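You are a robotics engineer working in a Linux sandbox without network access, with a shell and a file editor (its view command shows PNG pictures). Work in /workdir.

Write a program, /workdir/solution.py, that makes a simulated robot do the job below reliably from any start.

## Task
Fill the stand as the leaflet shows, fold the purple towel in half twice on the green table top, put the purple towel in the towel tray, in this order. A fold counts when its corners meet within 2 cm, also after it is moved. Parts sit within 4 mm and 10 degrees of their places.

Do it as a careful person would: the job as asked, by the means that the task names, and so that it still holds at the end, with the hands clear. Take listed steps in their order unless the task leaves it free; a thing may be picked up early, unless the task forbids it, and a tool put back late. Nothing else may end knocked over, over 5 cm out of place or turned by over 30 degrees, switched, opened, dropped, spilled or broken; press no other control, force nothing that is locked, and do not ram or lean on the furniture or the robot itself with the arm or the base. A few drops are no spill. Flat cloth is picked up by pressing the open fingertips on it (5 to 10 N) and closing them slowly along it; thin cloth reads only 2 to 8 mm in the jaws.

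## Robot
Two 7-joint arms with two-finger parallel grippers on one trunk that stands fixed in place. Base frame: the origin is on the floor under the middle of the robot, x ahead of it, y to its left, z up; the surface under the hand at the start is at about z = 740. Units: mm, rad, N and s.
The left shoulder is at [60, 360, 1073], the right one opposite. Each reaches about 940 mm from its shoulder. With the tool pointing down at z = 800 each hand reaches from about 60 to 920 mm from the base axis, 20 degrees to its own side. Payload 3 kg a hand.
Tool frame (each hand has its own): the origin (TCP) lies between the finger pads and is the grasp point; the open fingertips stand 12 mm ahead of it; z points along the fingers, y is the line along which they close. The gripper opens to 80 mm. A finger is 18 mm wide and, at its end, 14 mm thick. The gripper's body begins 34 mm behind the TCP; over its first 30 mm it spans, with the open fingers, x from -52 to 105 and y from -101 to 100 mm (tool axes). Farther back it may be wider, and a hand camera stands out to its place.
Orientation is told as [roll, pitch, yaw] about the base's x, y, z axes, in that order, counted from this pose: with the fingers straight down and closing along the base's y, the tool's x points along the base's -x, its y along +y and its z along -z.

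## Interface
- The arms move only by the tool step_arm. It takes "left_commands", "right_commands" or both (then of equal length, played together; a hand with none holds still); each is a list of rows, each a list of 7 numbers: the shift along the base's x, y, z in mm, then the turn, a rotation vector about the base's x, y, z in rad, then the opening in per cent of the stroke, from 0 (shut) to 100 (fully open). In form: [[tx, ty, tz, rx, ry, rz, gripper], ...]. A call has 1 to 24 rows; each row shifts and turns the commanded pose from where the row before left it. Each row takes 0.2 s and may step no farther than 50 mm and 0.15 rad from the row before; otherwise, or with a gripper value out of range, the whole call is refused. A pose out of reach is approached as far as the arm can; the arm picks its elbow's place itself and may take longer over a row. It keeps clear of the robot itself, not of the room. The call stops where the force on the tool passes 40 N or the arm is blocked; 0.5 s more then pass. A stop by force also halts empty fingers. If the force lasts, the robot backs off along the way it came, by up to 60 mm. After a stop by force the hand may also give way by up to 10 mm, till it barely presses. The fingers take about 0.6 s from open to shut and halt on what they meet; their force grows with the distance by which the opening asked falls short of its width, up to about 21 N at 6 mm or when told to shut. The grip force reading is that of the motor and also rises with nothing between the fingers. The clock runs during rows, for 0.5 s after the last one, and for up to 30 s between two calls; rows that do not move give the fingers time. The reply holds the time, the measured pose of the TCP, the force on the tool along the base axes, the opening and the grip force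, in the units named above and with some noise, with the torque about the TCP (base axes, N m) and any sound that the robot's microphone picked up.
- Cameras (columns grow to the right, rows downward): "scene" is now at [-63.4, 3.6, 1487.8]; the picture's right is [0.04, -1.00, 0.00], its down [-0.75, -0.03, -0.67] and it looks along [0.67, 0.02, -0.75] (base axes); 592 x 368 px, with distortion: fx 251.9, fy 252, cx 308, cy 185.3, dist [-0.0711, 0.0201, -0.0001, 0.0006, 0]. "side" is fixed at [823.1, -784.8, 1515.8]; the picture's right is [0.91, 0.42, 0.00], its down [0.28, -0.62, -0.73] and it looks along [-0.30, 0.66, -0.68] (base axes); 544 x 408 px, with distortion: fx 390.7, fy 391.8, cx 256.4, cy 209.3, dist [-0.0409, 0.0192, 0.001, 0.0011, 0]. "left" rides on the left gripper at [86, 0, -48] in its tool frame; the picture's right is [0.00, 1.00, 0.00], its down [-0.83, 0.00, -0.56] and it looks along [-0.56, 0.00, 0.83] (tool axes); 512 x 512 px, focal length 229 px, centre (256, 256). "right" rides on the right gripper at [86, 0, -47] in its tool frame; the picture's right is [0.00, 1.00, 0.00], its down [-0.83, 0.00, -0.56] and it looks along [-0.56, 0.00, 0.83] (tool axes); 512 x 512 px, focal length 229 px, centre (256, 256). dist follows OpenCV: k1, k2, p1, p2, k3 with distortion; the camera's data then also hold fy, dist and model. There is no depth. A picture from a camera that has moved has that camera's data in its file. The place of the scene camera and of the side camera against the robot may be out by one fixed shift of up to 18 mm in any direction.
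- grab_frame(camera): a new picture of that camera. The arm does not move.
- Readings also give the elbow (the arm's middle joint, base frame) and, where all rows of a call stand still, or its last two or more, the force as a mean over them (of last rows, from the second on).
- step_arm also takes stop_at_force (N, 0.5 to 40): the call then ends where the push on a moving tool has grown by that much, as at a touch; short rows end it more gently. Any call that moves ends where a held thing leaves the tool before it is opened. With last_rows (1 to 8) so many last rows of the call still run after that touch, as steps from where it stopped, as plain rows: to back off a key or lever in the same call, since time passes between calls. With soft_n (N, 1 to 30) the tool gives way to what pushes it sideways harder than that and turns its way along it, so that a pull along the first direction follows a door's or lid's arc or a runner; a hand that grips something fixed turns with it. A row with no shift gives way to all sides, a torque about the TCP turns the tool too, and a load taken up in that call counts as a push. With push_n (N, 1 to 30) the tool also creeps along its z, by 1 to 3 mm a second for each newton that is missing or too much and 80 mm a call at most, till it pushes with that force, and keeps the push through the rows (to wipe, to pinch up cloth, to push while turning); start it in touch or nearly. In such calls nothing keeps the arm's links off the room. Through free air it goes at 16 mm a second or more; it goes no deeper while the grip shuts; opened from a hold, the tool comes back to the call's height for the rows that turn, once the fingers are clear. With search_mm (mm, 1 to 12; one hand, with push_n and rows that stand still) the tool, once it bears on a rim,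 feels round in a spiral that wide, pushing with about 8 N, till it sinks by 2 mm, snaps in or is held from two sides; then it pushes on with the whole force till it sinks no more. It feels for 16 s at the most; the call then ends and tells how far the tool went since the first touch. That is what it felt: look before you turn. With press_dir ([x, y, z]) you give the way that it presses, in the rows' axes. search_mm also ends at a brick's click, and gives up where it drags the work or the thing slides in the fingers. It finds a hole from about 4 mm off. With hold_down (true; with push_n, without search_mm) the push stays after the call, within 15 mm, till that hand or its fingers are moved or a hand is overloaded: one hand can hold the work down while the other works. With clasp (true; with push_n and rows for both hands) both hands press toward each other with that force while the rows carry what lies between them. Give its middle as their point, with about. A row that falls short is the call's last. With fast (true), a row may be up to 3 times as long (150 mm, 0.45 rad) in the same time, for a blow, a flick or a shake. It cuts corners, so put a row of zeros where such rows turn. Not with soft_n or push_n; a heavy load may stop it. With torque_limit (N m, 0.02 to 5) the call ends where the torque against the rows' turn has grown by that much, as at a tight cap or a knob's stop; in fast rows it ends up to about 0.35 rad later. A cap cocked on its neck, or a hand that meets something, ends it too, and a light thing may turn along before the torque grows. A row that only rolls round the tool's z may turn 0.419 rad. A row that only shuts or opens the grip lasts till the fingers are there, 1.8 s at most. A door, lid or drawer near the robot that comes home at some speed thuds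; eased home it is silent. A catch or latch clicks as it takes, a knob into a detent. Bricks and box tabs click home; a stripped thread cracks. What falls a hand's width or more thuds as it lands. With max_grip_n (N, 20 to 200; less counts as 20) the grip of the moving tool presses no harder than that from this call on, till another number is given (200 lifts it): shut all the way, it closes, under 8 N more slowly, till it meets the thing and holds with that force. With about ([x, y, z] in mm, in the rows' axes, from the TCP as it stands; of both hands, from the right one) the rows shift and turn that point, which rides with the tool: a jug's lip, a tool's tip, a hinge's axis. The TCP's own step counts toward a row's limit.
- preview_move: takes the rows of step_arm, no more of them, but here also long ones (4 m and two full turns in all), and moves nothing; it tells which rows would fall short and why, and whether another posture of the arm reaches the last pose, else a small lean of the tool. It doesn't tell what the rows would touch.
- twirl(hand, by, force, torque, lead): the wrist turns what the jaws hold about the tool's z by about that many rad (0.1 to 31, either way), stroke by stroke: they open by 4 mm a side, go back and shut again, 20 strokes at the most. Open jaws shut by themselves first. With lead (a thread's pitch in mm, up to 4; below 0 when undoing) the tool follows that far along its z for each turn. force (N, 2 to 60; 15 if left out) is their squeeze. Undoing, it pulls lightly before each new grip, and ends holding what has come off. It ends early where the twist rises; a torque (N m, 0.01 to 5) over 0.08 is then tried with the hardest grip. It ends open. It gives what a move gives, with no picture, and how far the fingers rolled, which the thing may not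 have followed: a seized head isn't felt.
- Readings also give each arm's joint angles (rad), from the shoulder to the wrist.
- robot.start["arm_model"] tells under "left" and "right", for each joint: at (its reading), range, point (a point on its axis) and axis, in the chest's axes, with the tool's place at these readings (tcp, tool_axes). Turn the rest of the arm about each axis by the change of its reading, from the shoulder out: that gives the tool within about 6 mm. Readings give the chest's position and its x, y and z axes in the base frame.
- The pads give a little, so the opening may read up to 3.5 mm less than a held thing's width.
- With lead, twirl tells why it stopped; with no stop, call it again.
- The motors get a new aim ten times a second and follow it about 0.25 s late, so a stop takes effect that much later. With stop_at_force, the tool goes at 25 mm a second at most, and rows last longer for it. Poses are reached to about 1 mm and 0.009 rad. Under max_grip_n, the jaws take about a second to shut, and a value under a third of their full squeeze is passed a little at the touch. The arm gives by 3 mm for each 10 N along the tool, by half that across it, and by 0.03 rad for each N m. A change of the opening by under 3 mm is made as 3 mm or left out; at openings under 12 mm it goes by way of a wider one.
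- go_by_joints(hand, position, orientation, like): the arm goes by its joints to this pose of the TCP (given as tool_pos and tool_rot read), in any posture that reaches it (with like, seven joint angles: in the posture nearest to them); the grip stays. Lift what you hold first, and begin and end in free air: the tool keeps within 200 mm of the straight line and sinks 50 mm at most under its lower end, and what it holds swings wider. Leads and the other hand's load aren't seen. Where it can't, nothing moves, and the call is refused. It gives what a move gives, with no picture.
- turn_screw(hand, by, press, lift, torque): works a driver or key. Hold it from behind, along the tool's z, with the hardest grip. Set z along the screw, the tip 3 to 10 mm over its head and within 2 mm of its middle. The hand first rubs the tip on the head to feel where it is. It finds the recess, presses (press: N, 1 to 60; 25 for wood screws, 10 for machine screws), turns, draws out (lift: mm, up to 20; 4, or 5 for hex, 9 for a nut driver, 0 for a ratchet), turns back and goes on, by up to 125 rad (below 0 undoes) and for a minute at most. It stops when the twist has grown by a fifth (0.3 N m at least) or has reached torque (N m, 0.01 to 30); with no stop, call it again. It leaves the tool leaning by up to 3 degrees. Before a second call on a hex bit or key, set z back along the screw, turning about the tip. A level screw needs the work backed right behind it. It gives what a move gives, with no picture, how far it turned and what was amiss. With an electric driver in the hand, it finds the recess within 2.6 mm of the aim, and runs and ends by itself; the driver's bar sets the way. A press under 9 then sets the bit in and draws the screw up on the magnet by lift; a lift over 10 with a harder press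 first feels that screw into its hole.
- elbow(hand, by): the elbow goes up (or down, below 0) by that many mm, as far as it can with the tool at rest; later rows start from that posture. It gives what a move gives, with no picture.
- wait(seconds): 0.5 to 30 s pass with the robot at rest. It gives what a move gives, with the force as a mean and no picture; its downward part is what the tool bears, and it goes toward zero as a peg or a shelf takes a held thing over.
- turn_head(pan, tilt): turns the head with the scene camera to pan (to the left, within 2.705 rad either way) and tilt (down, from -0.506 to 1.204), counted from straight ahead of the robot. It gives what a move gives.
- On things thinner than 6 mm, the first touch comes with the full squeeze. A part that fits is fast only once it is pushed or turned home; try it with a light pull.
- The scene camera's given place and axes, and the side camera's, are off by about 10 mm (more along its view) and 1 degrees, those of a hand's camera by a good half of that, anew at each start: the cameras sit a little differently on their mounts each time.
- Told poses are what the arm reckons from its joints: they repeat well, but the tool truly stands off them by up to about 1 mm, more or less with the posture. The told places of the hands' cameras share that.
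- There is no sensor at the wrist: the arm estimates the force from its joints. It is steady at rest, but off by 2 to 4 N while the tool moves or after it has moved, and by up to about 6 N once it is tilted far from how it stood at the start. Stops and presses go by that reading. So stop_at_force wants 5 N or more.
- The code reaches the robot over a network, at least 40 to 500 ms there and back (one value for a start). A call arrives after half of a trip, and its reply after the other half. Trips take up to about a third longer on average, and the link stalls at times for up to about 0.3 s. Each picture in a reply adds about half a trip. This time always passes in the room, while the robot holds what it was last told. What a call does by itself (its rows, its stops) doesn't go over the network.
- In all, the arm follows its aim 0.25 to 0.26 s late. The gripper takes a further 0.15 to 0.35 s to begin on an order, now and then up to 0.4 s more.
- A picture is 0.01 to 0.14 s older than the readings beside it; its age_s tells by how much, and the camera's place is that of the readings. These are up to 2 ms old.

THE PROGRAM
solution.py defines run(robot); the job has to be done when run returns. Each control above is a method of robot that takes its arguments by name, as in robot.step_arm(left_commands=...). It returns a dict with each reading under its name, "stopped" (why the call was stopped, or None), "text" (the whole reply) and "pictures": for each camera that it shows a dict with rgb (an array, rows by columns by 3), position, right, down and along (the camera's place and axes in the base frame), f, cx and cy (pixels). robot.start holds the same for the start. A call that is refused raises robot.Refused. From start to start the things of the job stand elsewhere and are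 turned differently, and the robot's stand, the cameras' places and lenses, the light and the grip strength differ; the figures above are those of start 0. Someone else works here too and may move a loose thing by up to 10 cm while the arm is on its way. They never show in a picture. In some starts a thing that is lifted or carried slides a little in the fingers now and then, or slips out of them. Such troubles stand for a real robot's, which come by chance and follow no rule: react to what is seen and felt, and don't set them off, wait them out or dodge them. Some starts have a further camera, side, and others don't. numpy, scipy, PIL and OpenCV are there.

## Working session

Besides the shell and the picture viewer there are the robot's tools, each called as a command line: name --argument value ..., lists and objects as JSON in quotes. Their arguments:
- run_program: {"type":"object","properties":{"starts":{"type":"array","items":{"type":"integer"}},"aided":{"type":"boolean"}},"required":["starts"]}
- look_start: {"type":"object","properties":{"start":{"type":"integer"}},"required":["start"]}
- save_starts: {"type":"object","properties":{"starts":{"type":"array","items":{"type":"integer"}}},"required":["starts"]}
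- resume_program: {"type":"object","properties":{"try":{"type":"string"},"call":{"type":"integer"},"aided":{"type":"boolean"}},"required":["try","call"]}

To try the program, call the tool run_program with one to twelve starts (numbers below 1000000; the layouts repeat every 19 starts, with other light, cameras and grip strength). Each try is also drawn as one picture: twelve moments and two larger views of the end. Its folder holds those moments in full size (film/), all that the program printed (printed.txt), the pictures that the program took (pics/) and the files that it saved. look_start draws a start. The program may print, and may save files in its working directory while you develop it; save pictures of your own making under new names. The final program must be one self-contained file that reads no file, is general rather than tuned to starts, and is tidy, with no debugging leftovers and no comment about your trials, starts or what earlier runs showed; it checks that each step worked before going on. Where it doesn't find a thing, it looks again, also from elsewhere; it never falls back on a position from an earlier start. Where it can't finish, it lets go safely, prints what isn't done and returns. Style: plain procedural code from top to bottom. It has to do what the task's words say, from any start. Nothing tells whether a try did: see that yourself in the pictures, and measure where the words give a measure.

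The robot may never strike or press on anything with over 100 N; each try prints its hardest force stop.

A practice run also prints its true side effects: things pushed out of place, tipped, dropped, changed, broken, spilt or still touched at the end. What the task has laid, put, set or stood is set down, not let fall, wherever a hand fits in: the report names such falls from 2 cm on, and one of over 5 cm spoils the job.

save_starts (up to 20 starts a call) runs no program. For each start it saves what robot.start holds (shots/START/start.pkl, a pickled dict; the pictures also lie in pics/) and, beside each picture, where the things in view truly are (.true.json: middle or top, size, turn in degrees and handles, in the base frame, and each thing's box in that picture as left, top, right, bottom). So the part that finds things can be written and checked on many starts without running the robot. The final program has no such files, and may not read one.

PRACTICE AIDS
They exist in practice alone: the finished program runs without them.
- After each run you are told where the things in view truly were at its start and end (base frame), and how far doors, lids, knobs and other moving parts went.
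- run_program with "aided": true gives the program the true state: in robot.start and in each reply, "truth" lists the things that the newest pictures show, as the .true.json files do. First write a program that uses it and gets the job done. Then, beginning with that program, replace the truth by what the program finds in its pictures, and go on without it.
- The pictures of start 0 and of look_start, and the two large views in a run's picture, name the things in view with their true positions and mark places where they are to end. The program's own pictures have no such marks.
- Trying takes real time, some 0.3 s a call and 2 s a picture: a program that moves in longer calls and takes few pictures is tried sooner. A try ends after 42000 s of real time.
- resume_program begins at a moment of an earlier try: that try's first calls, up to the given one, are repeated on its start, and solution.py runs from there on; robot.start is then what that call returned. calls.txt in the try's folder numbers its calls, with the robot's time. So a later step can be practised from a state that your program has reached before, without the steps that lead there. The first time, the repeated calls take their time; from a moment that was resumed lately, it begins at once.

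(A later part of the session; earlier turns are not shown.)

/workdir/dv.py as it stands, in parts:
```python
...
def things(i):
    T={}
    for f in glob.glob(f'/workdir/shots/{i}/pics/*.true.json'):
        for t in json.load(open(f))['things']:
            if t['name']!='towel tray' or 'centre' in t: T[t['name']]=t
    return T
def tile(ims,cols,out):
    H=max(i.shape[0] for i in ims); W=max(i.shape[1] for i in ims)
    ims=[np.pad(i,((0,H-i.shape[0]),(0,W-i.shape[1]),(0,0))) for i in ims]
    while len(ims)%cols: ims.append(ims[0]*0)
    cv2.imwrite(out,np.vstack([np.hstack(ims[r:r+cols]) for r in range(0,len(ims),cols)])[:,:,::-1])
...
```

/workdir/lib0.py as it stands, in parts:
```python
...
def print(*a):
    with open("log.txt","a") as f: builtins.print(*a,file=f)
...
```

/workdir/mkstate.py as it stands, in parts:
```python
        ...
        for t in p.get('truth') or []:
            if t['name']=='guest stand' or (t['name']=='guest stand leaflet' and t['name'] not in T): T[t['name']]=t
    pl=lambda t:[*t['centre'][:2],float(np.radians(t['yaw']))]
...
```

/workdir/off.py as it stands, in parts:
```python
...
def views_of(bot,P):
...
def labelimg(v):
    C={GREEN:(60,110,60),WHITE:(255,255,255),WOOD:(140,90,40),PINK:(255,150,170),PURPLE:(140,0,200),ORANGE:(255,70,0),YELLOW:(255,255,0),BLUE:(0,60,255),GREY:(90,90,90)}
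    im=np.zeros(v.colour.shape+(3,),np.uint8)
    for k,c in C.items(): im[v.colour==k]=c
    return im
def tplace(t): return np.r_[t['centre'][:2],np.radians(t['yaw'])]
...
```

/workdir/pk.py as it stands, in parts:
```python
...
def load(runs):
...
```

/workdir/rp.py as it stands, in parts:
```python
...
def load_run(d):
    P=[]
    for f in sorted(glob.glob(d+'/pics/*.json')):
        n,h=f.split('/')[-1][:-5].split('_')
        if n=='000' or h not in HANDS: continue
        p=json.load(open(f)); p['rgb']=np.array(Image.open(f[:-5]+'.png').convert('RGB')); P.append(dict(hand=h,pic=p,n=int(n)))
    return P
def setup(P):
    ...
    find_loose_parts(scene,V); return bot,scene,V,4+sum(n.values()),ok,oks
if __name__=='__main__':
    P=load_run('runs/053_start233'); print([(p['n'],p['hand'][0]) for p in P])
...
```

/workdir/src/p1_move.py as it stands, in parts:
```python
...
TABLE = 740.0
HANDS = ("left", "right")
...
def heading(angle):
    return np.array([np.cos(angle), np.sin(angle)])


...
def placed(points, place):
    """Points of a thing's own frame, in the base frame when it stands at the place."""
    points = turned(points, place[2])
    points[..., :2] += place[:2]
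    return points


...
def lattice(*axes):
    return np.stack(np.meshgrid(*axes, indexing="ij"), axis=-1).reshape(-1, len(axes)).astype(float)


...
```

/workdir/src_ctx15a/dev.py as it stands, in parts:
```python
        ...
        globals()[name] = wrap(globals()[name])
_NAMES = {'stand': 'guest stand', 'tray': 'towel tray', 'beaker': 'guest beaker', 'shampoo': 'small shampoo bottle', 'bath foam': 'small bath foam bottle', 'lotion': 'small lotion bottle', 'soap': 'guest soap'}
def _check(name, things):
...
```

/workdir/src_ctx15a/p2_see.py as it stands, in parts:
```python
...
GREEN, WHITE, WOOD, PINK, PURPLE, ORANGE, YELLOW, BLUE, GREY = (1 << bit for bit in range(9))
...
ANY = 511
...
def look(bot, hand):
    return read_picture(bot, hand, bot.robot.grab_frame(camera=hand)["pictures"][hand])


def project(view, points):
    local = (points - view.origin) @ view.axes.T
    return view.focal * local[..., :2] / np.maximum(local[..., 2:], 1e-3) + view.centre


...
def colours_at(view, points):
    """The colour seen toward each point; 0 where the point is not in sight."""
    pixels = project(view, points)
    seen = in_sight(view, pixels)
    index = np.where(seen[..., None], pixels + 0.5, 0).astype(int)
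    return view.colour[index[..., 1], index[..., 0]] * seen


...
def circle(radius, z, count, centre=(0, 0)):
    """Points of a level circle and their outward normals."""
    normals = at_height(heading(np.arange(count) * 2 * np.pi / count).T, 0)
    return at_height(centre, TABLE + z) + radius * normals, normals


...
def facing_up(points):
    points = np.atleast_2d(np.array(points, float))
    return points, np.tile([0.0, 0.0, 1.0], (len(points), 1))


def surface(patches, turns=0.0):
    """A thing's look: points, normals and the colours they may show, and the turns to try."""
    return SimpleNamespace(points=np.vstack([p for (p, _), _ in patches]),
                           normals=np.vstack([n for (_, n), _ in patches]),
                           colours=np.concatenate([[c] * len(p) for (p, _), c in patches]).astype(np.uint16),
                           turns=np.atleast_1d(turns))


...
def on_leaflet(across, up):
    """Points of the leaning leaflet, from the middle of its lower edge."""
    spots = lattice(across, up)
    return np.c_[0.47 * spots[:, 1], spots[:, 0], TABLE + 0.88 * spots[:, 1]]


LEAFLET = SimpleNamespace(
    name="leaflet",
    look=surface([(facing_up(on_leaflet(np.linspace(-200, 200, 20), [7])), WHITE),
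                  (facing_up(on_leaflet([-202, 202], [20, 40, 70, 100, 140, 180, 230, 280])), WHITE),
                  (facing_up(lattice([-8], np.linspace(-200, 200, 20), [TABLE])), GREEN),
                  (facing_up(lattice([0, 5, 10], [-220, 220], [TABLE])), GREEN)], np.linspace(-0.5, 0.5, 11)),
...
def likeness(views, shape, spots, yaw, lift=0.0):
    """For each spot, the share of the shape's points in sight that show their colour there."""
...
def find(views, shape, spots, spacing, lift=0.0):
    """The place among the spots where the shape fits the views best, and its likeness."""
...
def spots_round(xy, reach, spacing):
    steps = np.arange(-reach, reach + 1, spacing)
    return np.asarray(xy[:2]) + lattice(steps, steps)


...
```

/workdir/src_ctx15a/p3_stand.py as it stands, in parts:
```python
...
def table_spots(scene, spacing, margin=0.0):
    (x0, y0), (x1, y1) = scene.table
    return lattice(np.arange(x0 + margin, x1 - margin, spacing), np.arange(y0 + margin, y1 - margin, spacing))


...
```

```bash
cd /workdir && cp -r src src_ctx16a && cat > lf.py <<'E'
from rp import *
import collections
def first_pics(d,count):
    P=[]
    for f in sorted(glob.glob(d+'/pics/*.json')):
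        n,h=f.split('/')[-1][:-5].split('_')
        if n=='000' or h not in HANDS: continue
        p=json.load(open(f)); p['rgb']=np.array(Image.open(f[:-5]+'.png').convert('RGB')); P.append(dict(hand=h,pic=p,n=int(n)))
        if len(P)>=count: break
    return P
RUNS=[d for d in sorted(glob.glob('runs/0*_start*')) if d[5:8] in ('008','009','029','034','047','048','049','050','051','053')]
def cached(d):
    """scene after calibration, with the calibration kept on disk"""
    import os
    f='/tmp/lf_'+d.split('/')[-1]+'.pkl'
    P=first_pics(d,20)
    if not os.path.exists(f):
        bot,scene,V,k,ok,oks=setup(P)
        pickle.dump(dict(mount=bot.mount_error,k=k,ok=ok,oks=oks,stand=scene.stand.place,tray=scene.tray.place,table=scene.table,leaflet=scene.leaflet.place,parts=[p.place for p in scene.parts]),open(f,'wb'))
    return P,pickle.load(open(f,'rb'))
if __name__=='__main__':
    np.set_printoptions(precision=2)
    for d in sorted(RUNS,key=lambda d:int(d.split('start')[1])%19):
        s=int(d.split('start')[1])
        try: P,c=cached(d)
        except Exception as e: print(d,'ERR',repr(e)); continue
        T=things(s%19); t=None
        if 'guest stand leaflet' in T:
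            t=tplace(T['guest stand leaflet']); t[2]+=np.pi/2; t[:2]-=96*heading(t[2])
        b=T.get('guest beaker')
        print(s%19,d[5:],c['ok'],c['oks'],c['leaflet'],t,'beaker err',None if b is None or c['parts'][0] is None else round(np.linalg.norm(c['parts'][0][:2]-b['centre'][:2])),flush=True)
E
time timeout 560 python3 lf.py
```

```text
0 008_start0 True [True, True] [787.59 121.61   0.17] [788.18 125.98   0.16] beaker err 2
0 009_start0 True [True, True] [788.06 121.88   0.17] [788.18 125.98   0.16] beaker err 3
0 034_start38 True [True, True] [788.26 121.29   0.17] [788.18 125.98   0.16] beaker err 2
0 049_start114 True [True, True] [789.42 128.16   0.15] [788.18 125.98   0.16] beaker err 3
0 050_start209 True [True, True] [788.32 130.26   0.15] [788.18 125.98   0.16] beaker err 1
0 053_start228 True [True, True] [789.53 127.72   0.17] [788.18 125.98   0.16] beaker err 2
1 008_start1 True [True, True] [709.12 346.84   0.07] [709.37 346.63   0.09] beaker err 4
1 009_start1 True [True, True] [709.28 350.75   0.07] [709.37 346.63   0.09] beaker err 1
1 029_start20 True [True, True] [711.25 348.17   0.08] [709.37 346.63   0.09] beaker err 6
1 034_start39 True [True, True] [709.   346.1    0.09] [709.37 346.63   0.09] beaker err 3
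1 047_start115 True [True, True] [711.05 348.01   0.08] [709.37 346.63   0.09] beaker err 3
runs/048_start20 ERR ValueError('cannot reshape array of size 1 into shape (125,250)')
runs/048_start39 ERR ValueError('cannot reshape array of size 1 into shape (125,250)')
runs/048_start58 ERR ValueError('cannot reshape array of size 1 into shape (125,250)')
runs/048_start77 ERR ValueError('cannot reshape array of size 1 into shape (125,250)')
1 049_start115 True [True, True] [711.08 350.71   0.08] [709.37 346.63   0.09] beaker err 4
1 050_start210 True [True, True] [708.78 347.59   0.07] [709.37 346.63   0.09] beaker err 6
1 053_start229 True [True, True] [712.45 350.24   0.08] [709.37 346.63   0.09] beaker err 2
2 008_start2 True [True, True] [819.38 222.8   -0.12] None beaker err 3
2 009_start2 True [True, True] [819.25 224.29  -0.12] None beaker err 2
2 034_start40 True [True, True] [817.34 226.97  -0.11] None beaker err 2
2 049_start116 True [True, True] [817.62 221.77  -0.11] None beaker err 3
2 050_start211 True [True, True] [816.3  228.55  -0.14] None beaker err 3
2 053_start230 True [True, True] [818.61 224.15  -0.11] None beaker err 2
3 029_start3 True [True, True] [794.16 386.63   0.01] None beaker err 5
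3 047_start117 True [True, True] [795.58 387.29   0.01] None beaker err 2
3 051_start212 True [True, True] [799.62 382.06   0.  ] None beaker err 3
3 053_start231 True [True, True] [799.54 383.49   0.02] None beaker err 3
4 029_start4 True [True, True] [782.88 258.48  -0.08] [782.23 255.7   -0.07] beaker err 4
4 049_start118 True [True, True] [783.62 260.12  -0.08] [782.23 255.7   -0.07] beaker err 2
4 051_start213 True [True, True] [782.48 262.91  -0.08] [782.23 255.7   -0.07] beaker err 3
4 053_start232 True [True, True] [783.74 259.43  -0.08] [782.23 255.7   -0.07] beaker err 4
5 029_start24 True [True, True] [850.57 241.91  -0.09] None beaker err 1
5 034_start43 True [True, True] [844.45 245.48  -0.07] None beaker err 1
5 047_start100 True [True, True] [848.3  239.45  -0.09] None beaker err 1
5 049_start119 True [True, True] [847.4  247.97  -0.09] None beaker err 1
5 051_start214 True [True, True] [847.66 242.2   -0.09] None beaker err 1
5 053_start233 True [True, True] [861.33 350.09  -0.11] None beaker err 261
6 047_start101 True [True, True] [825.95 343.74  -0.04] None beaker err 7
6 049_start101 True [True, True] [824.8  345.42  -0.04] None beaker err 7
6 051_start215 True [True, True] [829.2  347.62  -0.03] None beaker err 6
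7 008_start7 True [True, True] [735.18 181.97  -0.02] [730. 183.   0.] beaker err 4
7 009_start7 True [True, True] [735.48 182.81  -0.01] [730. 183.   0.] beaker err 4
7 029_start26 True [True, True] [730.98 184.82  -0.  ] [730. 183.   0.] beaker err 3
7 034_start45 True [True, True] [726.94 184.44   0.  ] [730. 183.   0.] beaker err 2
7 047_start102 True [True, True] [730.88 184.41  -0.01] [730. 183.   0.] beaker err 3
7 049_start121 True [True, True] [733.85 178.57  -0.02] [730. 183.   0.] beaker err 4
7 051_start216 True [True, True] [731.33 185.83  -0.01] [730. 183.   0.] beaker err 2
8 034_start46 True [True, True] [806.96 255.73  -0.11] [804.53 255.03  -0.1 ] beaker err 5
8 049_start103 True [True, True] [806.28 253.56  -0.11] [804.53 255.03  -0.1 ] beaker err 6
8 051_start217 True [True, True] [807.   255.47  -0.1 ] [804.53 255.03  -0.1 ] beaker err 4
9 034_start47 True [True, True] [754.83 196.18   0.01] [753. 197.   0.] beaker err 2
9 047_start104 True [True, True] [754.93 196.59  -0.01] [753. 197.   0.] beaker err 1
9 051_start218 True [True, True] [752.7 194.9   0. ] [753. 197.   0.] beaker err 3
10 008_start10 True [True, True] [624.79 426.49   0.04] [622.13 420.98   0.05] beaker err 9
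10 009_start10 True [True, True] [624.69 426.91   0.04] [622.13 420.98   0.05] beaker err 7
10 029_start29 True [True, True] [624.33 425.98   0.04] [622.13 420.98   0.05] beaker err 6
10 034_start48 True [True, True] [623.11 424.98   0.07] [622.13 420.98   0.05] beaker err 18
10 047_start105 True [True, True] [621.54 417.7    0.07] [622.13 420.98   0.05] beaker err 13
10 050_start200 True [True, True] [622.2  426.55   0.03] [622.13 420.98   0.05] beaker err 8
10 051_start219 True [True, True] [624.21 423.41   0.05] [622.13 420.98   0.05] beaker err 1
11 008_start11 True [True, True] [662.58 351.32   0.  ] [661. 350.   0.] beaker err 2
11 009_start30 True [True, True] [662.95 351.71   0.  ] [661. 350.   0.] beaker err 0
11 034_start49 True [True, True] [661.45 351.13   0.01] [661. 350.   0.] beaker err 1
11 047_start106 True [True, True] [661.44 349.99   0.  ] [661. 350.   0.] beaker err 3
real	9m20.016s
user	9m28.969s
sys	0m7.549s
```

```bash
cd /workdir && cat > lf2.py <<'E'
from lf import *
np.set_printoptions(precision=2)
d='runs/053_start233'; P,c=cached(d)
bot,scene=new(); V=views_of(bot,P[:4])
ims=[]
for place,col in ((np.array([847.,243,-.09]),(0,255,0)),(np.array([861.3,350,-.11]),(255,0,0))):
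    print(place,likeness(V,LEAFLET.look,place[None,:2],place[2]))
    pts=placed(LEAFLET.look.points,place)
    for v in V:
        cs=colours_at(v,pts); print('  ',v.hand,'seen',np.count_nonzero(cs),'hit',np.count_nonzero(cs&LEAFLET.look.colours))
for v in V:
    im=labelimg(v).copy()
    for place,col in ((np.array([847.,243,-.09]),(0,255,0)),(np.array([861.3,350,-.11]),(255,0,0))):
        for p in project(v,placed(LEAFLET.look.points,place)):
            if np.all(np.abs(p)<2000): cv2.circle(im,tuple(int(x) for x in p),2,col,-1)
    ims.append(np.vstack([np.clip(v.rgb*1.3,0,255).astype(np.uint8)[:360],im[:360]]))
tile(ims,4,'v/a.png')
E
python3 lf2.py
```

```text
[847.   243.    -0.09] [0.54]
   left seen 43 hit 23
   right seen 0 hit 0
   left seen 45 hit 22
   right seen 34 hit 21
[861.3  350.    -0.11] [0.5]
   left seen 52 hit 23
   right seen 0 hit 0
   left seen 38 hit 17
   right seen 22 hit 16
```

View /workdir/v/a.png

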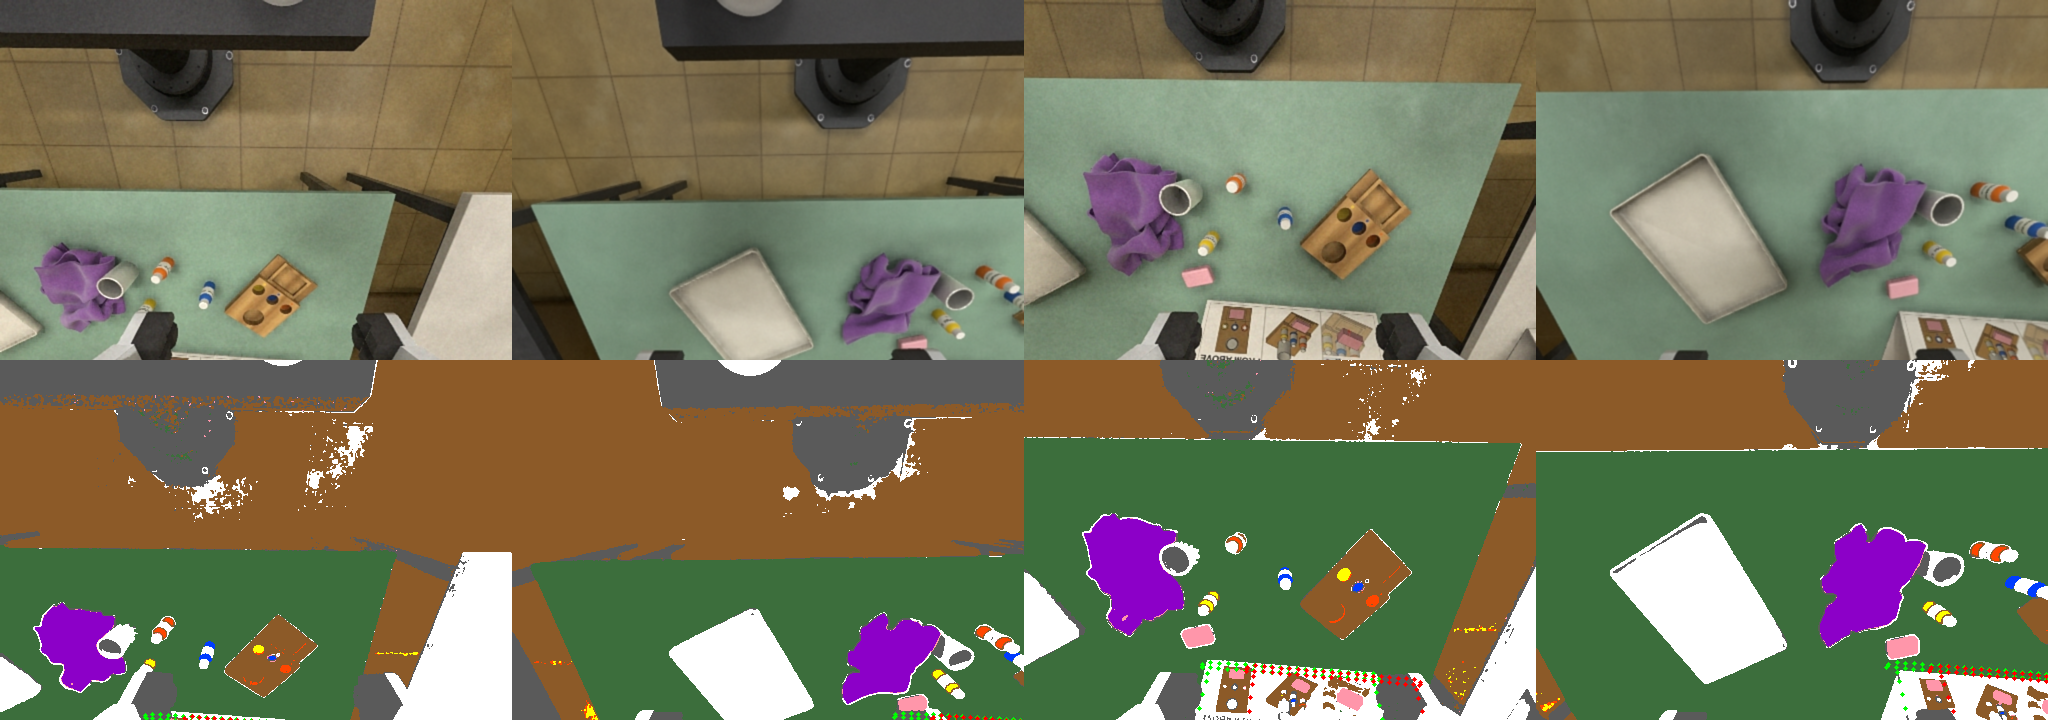

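```bash
cd /workdir && cat > lfc.py <<'E'
from lf import *
for d in RUNS:
    if d[5:8]=='048': continue
    try: cached(d)
    except Exception as e: print(d,'ERR',repr(e))
E
(OMP_NUM_THREADS=1 python3 lfc.py > /tmp/lfc.txt 2>&1 &) ; cat > lf3.py <<'E'
from lf import *
np.set_printoptions(precision=2)
def cal_views(d):
    P,c=cached(d); bot,scene=new(); bot.mount_error=c['mount']; V=views_of(bot,P[:4])
    scene.table=c['table']; scene.stand.place=c['stand']; scene.tray.place=c['tray']; scene.leaflet.place=c['leaflet']
    return bot,scene,V,P,c
NEW=surface([(facing_up(on_leaflet(np.linspace(-200, 200, 20), [7])), WHITE),
             (facing_up(on_leaflet([-202, 202], [20, 40, 70, 100, 140, 180, 230, 280])), WHITE),
             (facing_up(lattice([-8], np.linspace(-200, 200, 20), [TABLE])), GREEN),
             (facing_up(on_leaflet([-270, -245, -220, 220, 245, 270], [7, 25])), ANY - WHITE)], np.linspace(-0.5, 0.5, 11))
if __name__=='__main__':
  for d in ('runs/053_start233','runs/051_start214','runs/053_start229'):
    bot,scene,V,P,c=cal_views(d)
    for name,look_ in (('old',LEAFLET.look),('new',NEW)):
        t=time.time(); g=find(V,look_,table_spots(scene,10),10); t=time.time()-t
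        prof=[round(max(likeness(V,look_,spots_round([g[0][0],y],15,5),yaw).max() for yaw in g[0][2]+np.array([-.03,0,.03])),2) for y in g[0][1]+np.arange(-150,151,30)]
        print(d,name,g,round(t,2),prof)
E
OMP_NUM_THREADS=1 python3 lf3.py
```

```text
runs/053_start233 old (array([851.12, 241.54,  -0.09]), np.float64(1.0)) 0.73 [np.float64(0.87), np.float64(0.89), np.float64(0.89), np.float64(0.94), np.float64(0.97), np.float64(1.0), np.float64(0.95), np.float64(0.89), np.float64(0.92), np.float64(0.95), np.float64(0.92)]
runs/053_start233 new (array([851.09, 241.16,  -0.09]), np.float64(1.0)) 0.76 [np.float64(0.82), np.float64(0.86), np.float64(0.87), np.float64(0.93), np.float64(0.97), np.float64(1.0), np.float64(0.95), np.float64(0.87), np.float64(0.91), np.float64(0.94), np.float64(0.88)]
runs/051_start214 old (array([847.69, 243.44,  -0.09]), np.float64(1.0)) 0.74 [np.float64(0.84), np.float64(0.85), np.float64(0.85), np.float64(0.9), np.float64(0.93), np.float64(1.0), np.float64(0.89), np.float64(0.86), np.float64(0.87), np.float64(0.88), np.float64(0.88)]
runs/051_start214 new (array([847.71, 242.88,  -0.09]), np.float64(1.0)) 0.74 [np.float64(0.79), np.float64(0.82), np.float64(0.82), np.float64(0.86), np.float64(0.94), np.float64(1.0), np.float64(0.9), np.float64(0.84), np.float64(0.86), np.float64(0.86), np.float64(0.84)]
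runs/053_start229 old (array([712.25, 350.79,   0.09]), np.float64(1.0)) 0.63 [np.float64(0.85), np.float64(0.84), np.float64(0.85), np.float64(0.86), np.float64(0.89), np.float64(0.99), np.float64(0.95), np.float64(0.84), np.float64(0.82), np.float64(0.84), np.float64(0.82)]
runs/053_start229 new (array([713.08, 349.83,   0.08]), np.float64(1.0)) 0.7 [np.float64(0.8), np.float64(0.81), np.float64(0.8), np.float64(0.84), np.float64(0.88), np.float64(1.0), np.float64(0.95), np.float64(0.81), np.float64(0.82), np.float64(0.83), np.float64(0.8)]
```

```bash
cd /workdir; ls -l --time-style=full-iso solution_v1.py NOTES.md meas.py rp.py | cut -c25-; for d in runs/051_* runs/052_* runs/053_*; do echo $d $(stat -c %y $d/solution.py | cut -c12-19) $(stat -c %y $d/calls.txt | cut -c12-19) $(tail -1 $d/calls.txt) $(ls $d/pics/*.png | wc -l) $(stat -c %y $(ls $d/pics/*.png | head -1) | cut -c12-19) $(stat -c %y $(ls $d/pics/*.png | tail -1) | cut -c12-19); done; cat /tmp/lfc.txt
```

```text
  7319 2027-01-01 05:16:41.022959793 +0000 NOTES.md
  2172 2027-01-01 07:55:32.538531743 +0000 meas.py
  1925 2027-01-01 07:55:51.018446717 +0000 rp.py
 90318 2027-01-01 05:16:41.020576235 +0000 solution_v1.py
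runs/051_start212 01:42:18 00:00:00 451 1000.9 s step_arm 78 00:00:00 00:00:00
runs/051_start213 01:42:18 00:00:00 425 919.7 s grab_frame 90 00:00:00 00:00:00
runs/051_start214 01:42:59 00:00:00 427 1001.4 s step_arm 82 00:00:00 00:00:00
runs/051_start215 01:42:18 00:00:00 395 886.6 s grab_frame 80 00:00:00 00:00:00
runs/051_start216 01:43:00 00:00:00 448 1001.3 s step_arm 83 00:00:00 00:00:00
runs/051_start217 01:43:02 00:00:00 438 897.3 s grab_frame 96 00:00:00 00:00:00
runs/051_start218 01:42:19 00:00:00 473 971.6 s grab_frame 97 00:00:00 00:00:00
runs/051_start219 01:42:18 00:00:00 421 1001.3 s step_arm 85 00:00:00 00:00:00
runs/051_start220 01:43:01 00:00:00 450 1004.0 s step_arm 86 00:00:00 00:00:00
runs/051_start221 01:43:02 00:00:00 480 1000.5 s step_arm 83 00:00:00 00:00:00
runs/051_start222 01:42:17 00:00:00 424 869.9 s grab_frame 101 00:00:00 00:00:00
runs/051_start223 01:43:02 00:00:00 468 1003.0 s step_arm 94 00:00:00 00:00:00
runs/052_start0 05:09:27 00:00:00 10 30.8 s step_arm 4 00:00:00 00:00:00
runs/052_start1 05:09:27 00:00:00 12 43.0 s step_arm 4 00:00:00 00:00:00
runs/052_start2 05:09:26 00:00:00 12 41.2 s step_arm 4 00:00:00 00:00:00
runs/052_start3 05:09:26 00:00:00 12 37.7 s step_arm 4 00:00:00 00:00:00
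runs/053_start224 05:17:42 00:00:00 313 626.8 s step_arm 77 00:00:00 00:00:00
runs/053_start225 05:17:45 00:00:00 284 515.7 s step_arm 68 00:00:00 00:00:00
runs/053_start226 05:17:20 00:00:00 347 699.5 s step_arm 77 00:00:00 00:00:00
runs/053_start227 05:17:47 00:00:00 255 544.2 s step_arm 64 00:00:00 00:00:00
runs/053_start228 05:17:21 00:00:00 274 526.5 s step_arm 64 00:00:00 00:00:00
runs/053_start229 05:17:16 00:00:00 283 536.2 s step_arm 72 00:00:00 00:00:00
runs/053_start230 05:17:20 00:00:00 295 610.2 s step_arm 70 00:00:00 00:00:00
runs/053_start231 05:17:15 00:00:00 313 621.0 s step_arm 78 00:00:00 00:00:00
runs/053_start232 05:17:45 00:00:00 279 602.8 s step_arm 67 00:00:00 00:00:00
runs/053_start233 05:17:17 00:00:00 35 71.0 s step_arm 23 00:00:00 00:00:00
```

```bash
cd /workdir && cat src/p5_fold.py
```

```text
# ---------------------------------------------------------------- folding the towel

SKEW = 0.22
HEM_GAP = 50.0
PACKET_GAP = 70.0
PACKET_OFFSET = 24.0


def folds_shown(towel):
    """How often the towel lies folded in half with its layers even; 0 for any other shape."""
    for folds, size in ((1, STRIP), (2, PACKET)):
        if np.abs(towel.size - size).max() < 9.5 and raggedness(towel) < 19:
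            return folds
    return 0


def loose_sides(scene, towel):
    """The ways from the folded towel's middle to its open long side and to the end where its hems meet."""
    axes = heading(towel.place[2] + np.array([0, np.pi / 2])).T
    return axes * np.sign(axes @ scene.loose_corner)[:, None]


def layered_way(end, forward, hang, drag, roll, last_roll):
    """A way that lays hanging layers down; the hand's roll toward the rear sets how they are staggered."""
    way = drape_way(end, forward, hang, drag)
    way[:, 5] = roll_toward(end, -forward) * np.array([roll] * 4 + [last_roll])
    way[0, 2] += 8
    return way


def way_forward(ways):
    way = next(iter(ways.values()))
    return unit(way[-1, :2] - way[0, :2])


def lay_fits(ways, points, gap):
    """Whether the hands keep clear of the points along their ways and as they open at the end."""
    opened = {hand: shifted(way[-1], (gap / 2 - 4) * way_forward(ways)) for hand, way in ways.items()}
    return hands_fit(opened, points, 3, gap + 8) and ways_fit(ways, points, 5, 20)


def choose_lay(bot, scene, options, gap):
    """The first pair of picks and ways that the hands can follow clear of other things, or None."""
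    points = obstacles(scene)
    for picks, ways in options:
        lifts = {hand: np.linspace(at_level(picks[hand], way[0, 2]), way[0], 4) for hand, way in ways.items()}
        room = (clearance(pose, 20, points) for hand in ways for pose in lifts[hand])
        if lay_fits(ways, points, gap) and min(room) > 5:
            park(bot, set(HANDS) - set(ways))
            if can_follow(bot, {hand: [picks[hand], lifts[hand][0], *way] for hand, way in ways.items()}):
                return picks, ways
    return None


def lay_layers(bot, scene, ways, gap, draw_back):
    """Lift what the hands hold until it hangs free, lay it down along the ways and let go; tells whether they did."""
    lifts = {hand: [at_level(tool_pose(bot, hand), way[0, 2] + 10), way[0]] for hand, way in ways.items()}
    if not (set(ways) <= set(holding(bot)) and move(bot, lifts, step=25)):
        return False
    scene.towel = np.array([at_height((way[2, :2] + way[-1, :2]) / 2, TABLE) for way in ways.values()])
    upright = {hand: np.r_[way[-1, :5], 0] for hand, way in ways.items()}
    laid = move(bot, {hand: way[1:] for hand, way in ways.items()}, step=20) or move(bot, upright, step=20)
    if laid:
        release(bot, ways, way_forward(ways), gap, draw_back)
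    return laid


def strip_ways(mat, lead, span, roll):
    """Ways that lay the towel, hanging from its middle line, on the mat with that line forward (lead 1) or backward."""
    return {hand: layered_way(end, lead * heading(mat[2]), 128, 55, roll, roll)
            for hand, end in edge_poses(mat, 53 * lead, span, TABLE + 40).items()}


def flip_way(own_end, other_end, open_side):
    """The pose to pinch one end of the strip, and then the way over to its other end."""
    along, half = unit(other_end - own_end), np.linalg.norm(other_end - own_end) / 2
    middle, yaw = (own_end + other_end) / 2 + 12 * open_side, near_angle(bearing(along) - np.pi / 2, 0.0, np.pi)
    way = [pose_at(middle - (half + 5 - HEM_GAP / 2) * along, TABLE + 18, yaw)]
    ahead = roll_toward(way[0], along)
    way[0][5] = 0.12 * ahead
    for angle in np.radians([12, 30, 60, 90, 120, 145, 162, 174]):
        radius = (half + 5 - HEM_GAP) * (1 - 0.1 * np.sin(angle) ** 2 - 0.05 * abs(np.sin(2 * angle)))
        height = 10 + radius * np.sin(angle)
        roll = np.clip(np.pi / 2 - angle, *np.array([-1, 1]) * min(0.5, height / 75))
        spot = middle - radius * np.cos(angle) * along + (4.5 * along + 4 * open_side) * angle / np.pi
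        tips = pose_at(spot, TABLE + height, yaw, 0.0, roll * ahead)
        way.append(tips - np.r_[12 * tool_axes(tips)[:, 2], 0, 0, 0])
    return np.array(way)


def flip_fits(hand, way, points, room):
    opened = shifted(way[-1], 26 * way_forward({hand: way}))
    return hands_fit({hand: opened}, points, room, 68) and ways_fit({hand: way[:-1]}, points, room, HEM_GAP)


def packet_poses(hems, open_side, hem_side, points):
    """Poses of the right hand across the folded towel's hems, with the outer finger on the table beyond them."""
    spot, yaw = hems + PACKET_OFFSET * open_side - (PACKET_GAP / 2 - 5) * hem_side, bearing(hem_side) - np.pi / 2
    poses = [pose_at(spot, TABLE + 24, wrist_yaw("right", spot, yaw + turn), 0.0, roll)
             for turn, roll in ((0.0, -0.2), (np.pi, 0.2))]
    poses.sort(key=lambda pose: abs(pose[3]))
    return [pose for pose in poses if hands_fit({"right": pose}, points, 4, PACKET_GAP)]


def flipping_hand(mat, points):
    """The hand that can fold a strip that lies about on the mat, so that it can be taken up then; or None."""
    for hand in HANDS[::-1]:
        along = -SIDE[hand] * heading(mat[2] + np.pi / 2)
        if all(flip_fits(hand, flip_way(mat[:2] - half * along, mat[:2] + half * along, side), points, 6)
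               and packet_poses(mat[:2] + (half + 4) * along, side, along, points)
               for half in (STRIP[1] / 2 + 14, STRIP[1] / 2) for side in np.outer([-1.5, 1.5], heading(mat[2]))):
            return hand
    return None


def fold_lengthwise(bot, scene, towel):
    """Lift the towel by the middles of its short hems, so that its halves hang side by side, and lay it down.

    The hands pinch askew. That shifts the upper half toward the end that will stay on the table, and so makes up
    for its shorter way round the inside of the second bend.
    """
    hems = hem_poses(scene, towel)
    span = np.linalg.norm(hems["left"][:2] - hems["right"][:2]) + 2
    mat = choose_mat(scene, *STRIP, STRIP[1], lambda mat, points: (
        lay_fits(strip_ways(mat, -1, span, 0.45), points, PINCH_GAP) and flipping_hand(mat, points)))
    scene.flipper = flipping_hand(mat, obstacles(scene))
    skew = np.array([0, 0, 0, SIDE[scene.flipper] * SKEW, 0, 0])
    options = (({hand: hems[hand] - lead * skew for hand in HANDS}, strip_ways(mat, lead, span, roll))
               for roll in (0.45, 0.2) for lead in (-1, 1))
    plan = choose_lay(bot, scene, options, PINCH_GAP)
    if plan:
        pinch(bot, plan[0], FOLD_GAP)
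        lay_layers(bot, scene, plan[1], PINCH_GAP, 25)
        scene.loose_corner = -way_forward(plan[1])
    return bool(plan)


def fold_crosswise(bot, scene, strip):
    """Pinch up one end of the strip and lay it over onto the other."""
    hand, open_side = scene.flipper, loose_sides(scene, strip)[0]
    own_end, other_end = rectangle_corners(strip).mean(axis=1)[::-SIDE[hand]]
    way, along = flip_way(own_end, other_end, open_side), unit(other_end - own_end)
    if not flip_fits(hand, way, obstacles(scene), 1):
        return False
    park(bot, [OTHER[hand]])
    pinch(bot, {hand: way[0]}, HEM_GAP, along)
    if holding(bot) and move(bot, {hand: way[1:-1]}, step=22) and move(bot, {hand: way[-1]}, step=12):
        release(bot, [hand], along, 60, draw_back=0)
    scene.loose_corner, scene.towel = open_side + along, at_height([other_end - 110 * along], TABLE)
    return True


# ---------------------------------------------------------------- putting the towel in the tray

def tray_options(scene, picks, open_side, hem_side):
    """Picks, and ways that lay the towel along the tray, hems forward; cramped ways come last."""
    along = heading(near_angle(scene.tray.place[2] + np.pi / 2, 0.0, np.pi))
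    for most_shift, last_roll, pick, forward in product((1, 45), (0.3, 0.15, -0.1), picks, (along, -along)):
        turn = bearing(forward) - bearing(hem_side)
        spot = scene.tray.place[:2] + 58 * forward + PACKET_OFFSET * turned(open_side, turn)
        end = pose_at(spot, TRAY_FLOOR + 48, wrist_yaw("right", spot, pick[3] + turn))
        way = layered_way(end, forward, 191, 35, -0.3, last_roll)
        way[0, :2] += 12 * forward
        shift = within_reach("right", way[0]) - way[0]
        if np.linalg.norm(shift) < most_shift:
            way[:2] += shift
            yield {"right": pick}, {"right": way}


def carry_to_tray(bot, scene, packet):
    """Take all four layers at the hems, look whether the tray is still in its place and lay them in it.

    A grip so thin that it may miss the lowest layer is given up, for another try.
    """
    sides = open_side, hem_side = loose_sides(scene, packet)
    picks = packet_poses(packet.place[:2] + packet.size[1] / 2 * hem_side, *sides, obstacles(scene))
    plan = choose_lay(bot, scene, tray_options(scene, picks, *sides), 60)
    if not plan:
        return False
    pinch(bot, plan[0], PACKET_GAP, -hem_side)
    scene.thin_grip = finger_gap(bot, "right") < (9.5 if scene.thin_grip else 13.5)
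    if scene.thin_grip:
        release(bot, ["right"], hem_side, PACKET_GAP - 8, draw_back=0)
        return True
    now, start = tool_pose(bot, "right"), plan[1]["right"][0]
    hanging = pose_at(now[:2] - 95 * hem_side, start[2] + 20, now[3])
    over_tray = pose_at(start[:2], hanging[2], start[3])
    if move(bot, {"right": [raised(now, 47), hanging, over_tray]}, step=24):
        planned_for = scene.tray.place
        follow_furnishings(scene, [look(bot, "right")])
        if scene.tray.place is not planned_for:
            plan = choose_lay(bot, scene, tray_options(scene, [over_tray], *turned(sides, start[3] - now[3])), 60)
        if plan and lay_layers(bot, scene, plan[1], 60, 0):
            scene.loose_corner = turned(scene.loose_corner, plan[1]["right"][0, 3] - now[3])
    return True


def lies_in_tray(scene, towel):
    return inside(towel.outline, scene.tray.place, 110, 150).all()


# ---------------------------------------------------------------- checking the folded towel

def top_tip(view, corner, sides, z):
    """Where the top layer ends, counted from the corner along both sides: there the purple first gets duller."""
    purple = np.log(np.maximum(view.rgb @ (0.5, -1.0, 0.5), 2))
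    steps, tip = np.arange(-34, 12, 0.5), np.full(2, -14.0)
    for axis in (1, 0, 1, 0):
        spots = lattice(steps, tip[1 - axis] - np.arange(5, 15))[:, ::1 - 2 * axis]
        profile = sample(view, purple, at_height(corner + spots @ sides, z)).reshape(len(steps), -1).mean(axis=1)
        drop = np.nan_to_num(profile[:-4] - profile[4:])
        tip[axis] = steps[np.argmax((drop[:-1] > 0.08) & (drop[:-1] >= drop[1:])) + 2]
    return tip


def outer_tips(view, corner, sides, z):
    """The tips that stand out farthest toward the open side, between the sides and toward the hems."""
    spots = spots_round((0, 0), 28, 0.5)
    cloth = sample(view, view.tone[..., :2].min(axis=2), at_height(corner + spots @ sides, z)) > 0.2
    return spots[np.argmax(spots @ heading(np.radians([25, 45, 65])) + 100 * cloth[:, None], axis=0)]


def low_poses(corner, sides):
    """Poses of the right hand whose camera looks over the tray's rim at the corner, from beside the open side."""
    poses = []
    for back, turn in product((40, 80), (0.0, 0.55, -0.55)):
        eye = at_height(corner + (112, -back) @ sides, TRAY_FLOOR + 64)
        yaw = wrist_yaw("right", eye, bearing(corner - eye[:2]) + turn)
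        poses.append(camera_over(eye, pose_at(eye, 0, yaw, -0.55), 0))
    return poses


def bottom_tip(view, corner, sides, z):
    """Where the outline of the open side first steps inward, counted from the corner: there the lowest layer ends."""
    steps = np.arange(-34, 28, 0.5)
    cloth = sample(view, view.tone[..., :2].min(axis=2), at_height(corner + lattice(steps, steps) @ sides, z)) > 0.2
    edge = np.where(cloth.reshape(len(steps), -1), steps[:, None], steps[0]).max(axis=0)
    first = np.argmax(edge[:-5] - edge[5:] > 2.5)
    return np.array([edge[first], steps[first + 4]])


def felt_height(bot, scene, spot, yaw):
    """The height at which the shut fingers of the right hand bear on the spot; not a number if they don't get there."""
    poses = [pose_at(spot, TABLE + 22, wrist_yaw("right", spot, yaw + turn)) for turn in (0.0, np.pi)]
    poses = [pose for pose in poses if hands_fit({"right": pose}, obstacles(scene), 2, 0.0)]
    if not (poses and travel(bot, {"right": raised(poses[0], 30)}, level=TABLE + 70, opening=0.0)):
        return np.nan
    move(bot, {"right": poses[0]}, step=5, stop_at_force=7)
    set_fingers(bot, ["right"], [0] * 5, push_n=8)
    pressed = tool_pose(bot, "right")
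    move(bot, {"right": at_level(pressed, TABLE + 70)}, step=25)
    return pressed[2]


def corners_meet(bot, scene, packet):
    """Feel whether the hidden corner lies flat under the others, and look how far apart these are."""
    sides = loose_sides(scene, packet)
    corner, inward = packet.place[:2] + (packet.size / 2 - 4) @ sides, -heading(np.pi / 3) @ sides
    park(bot, ["left"])
    at_middle, at_corner = (felt_height(bot, scene, corner + depth * inward, bearing(inward)) for depth in (110, 19))
    if abs(at_middle - at_corner - 1.1) > 1.7:
        return False
    outward = unit(sides.sum(axis=0))
    floor, yaws = TRAY_FLOOR if lies_in_tray(scene, packet) else TABLE, bearing(-outward) + VIEW_TURNS
    aslant = look_down(bot, scene, "right", at_height(corner + 66 * outward, floor + 25), yaws[:5])
    above = look_down(bot, scene, "right", at_height(corner, floor + 25), yaws)
    tips = outer_tips(above, corner, sides, floor + 10) if above else np.zeros((3, 2))
    if aslant:
        tips = np.vstack([tips, top_tip(aslant, corner, sides, floor + 25)])
    low = look_from(bot, scene, "right", low_poses(corner, sides)) if floor == TRAY_FLOOR else None
    if low:
        tip = bottom_tip(low, corner, sides, floor + 1)
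        tips = np.vstack([tips, tip]) if -31 < tip[1] < tips[:, 1].max() - 6 else tips
    return pdist(tips).max() < 18.5


def fold_and_stow(bot, scene):
    """Take the next step with the towel and look at it, until it lies folded twice in the tray.

    A towel whose corners don't meet is spread and folded anew, as long as there is time for that.
    """
    folds = 0
    while bot.reply["t"] < TIME_LIMIT:
        towel = towel if folds else spread_towel(bot, scene)
        tried = (fold_lengthwise, fold_crosswise, carry_to_tray)[folds](bot, scene, towel)
        give_up_hold(bot)
        towel = see_towel(bot, scene, TABLE + (7, 12, 16)[folds])
        folds = min(folds_shown(towel), folds + 1) if tried else 0
        neat = folds < 2 or corners_meet(bot, scene, towel)
        if not neat and bot.reply["t"] < TIME_LIMIT - 600:
            folds = 0
        elif folds == 2 and lies_in_tray(scene, towel):
            if not neat:
                raise Unfinished("the towel lies in the tray, but its corners are too far apart")
            return
    raise Unfinished("the towel does not lie folded in the tray")
```

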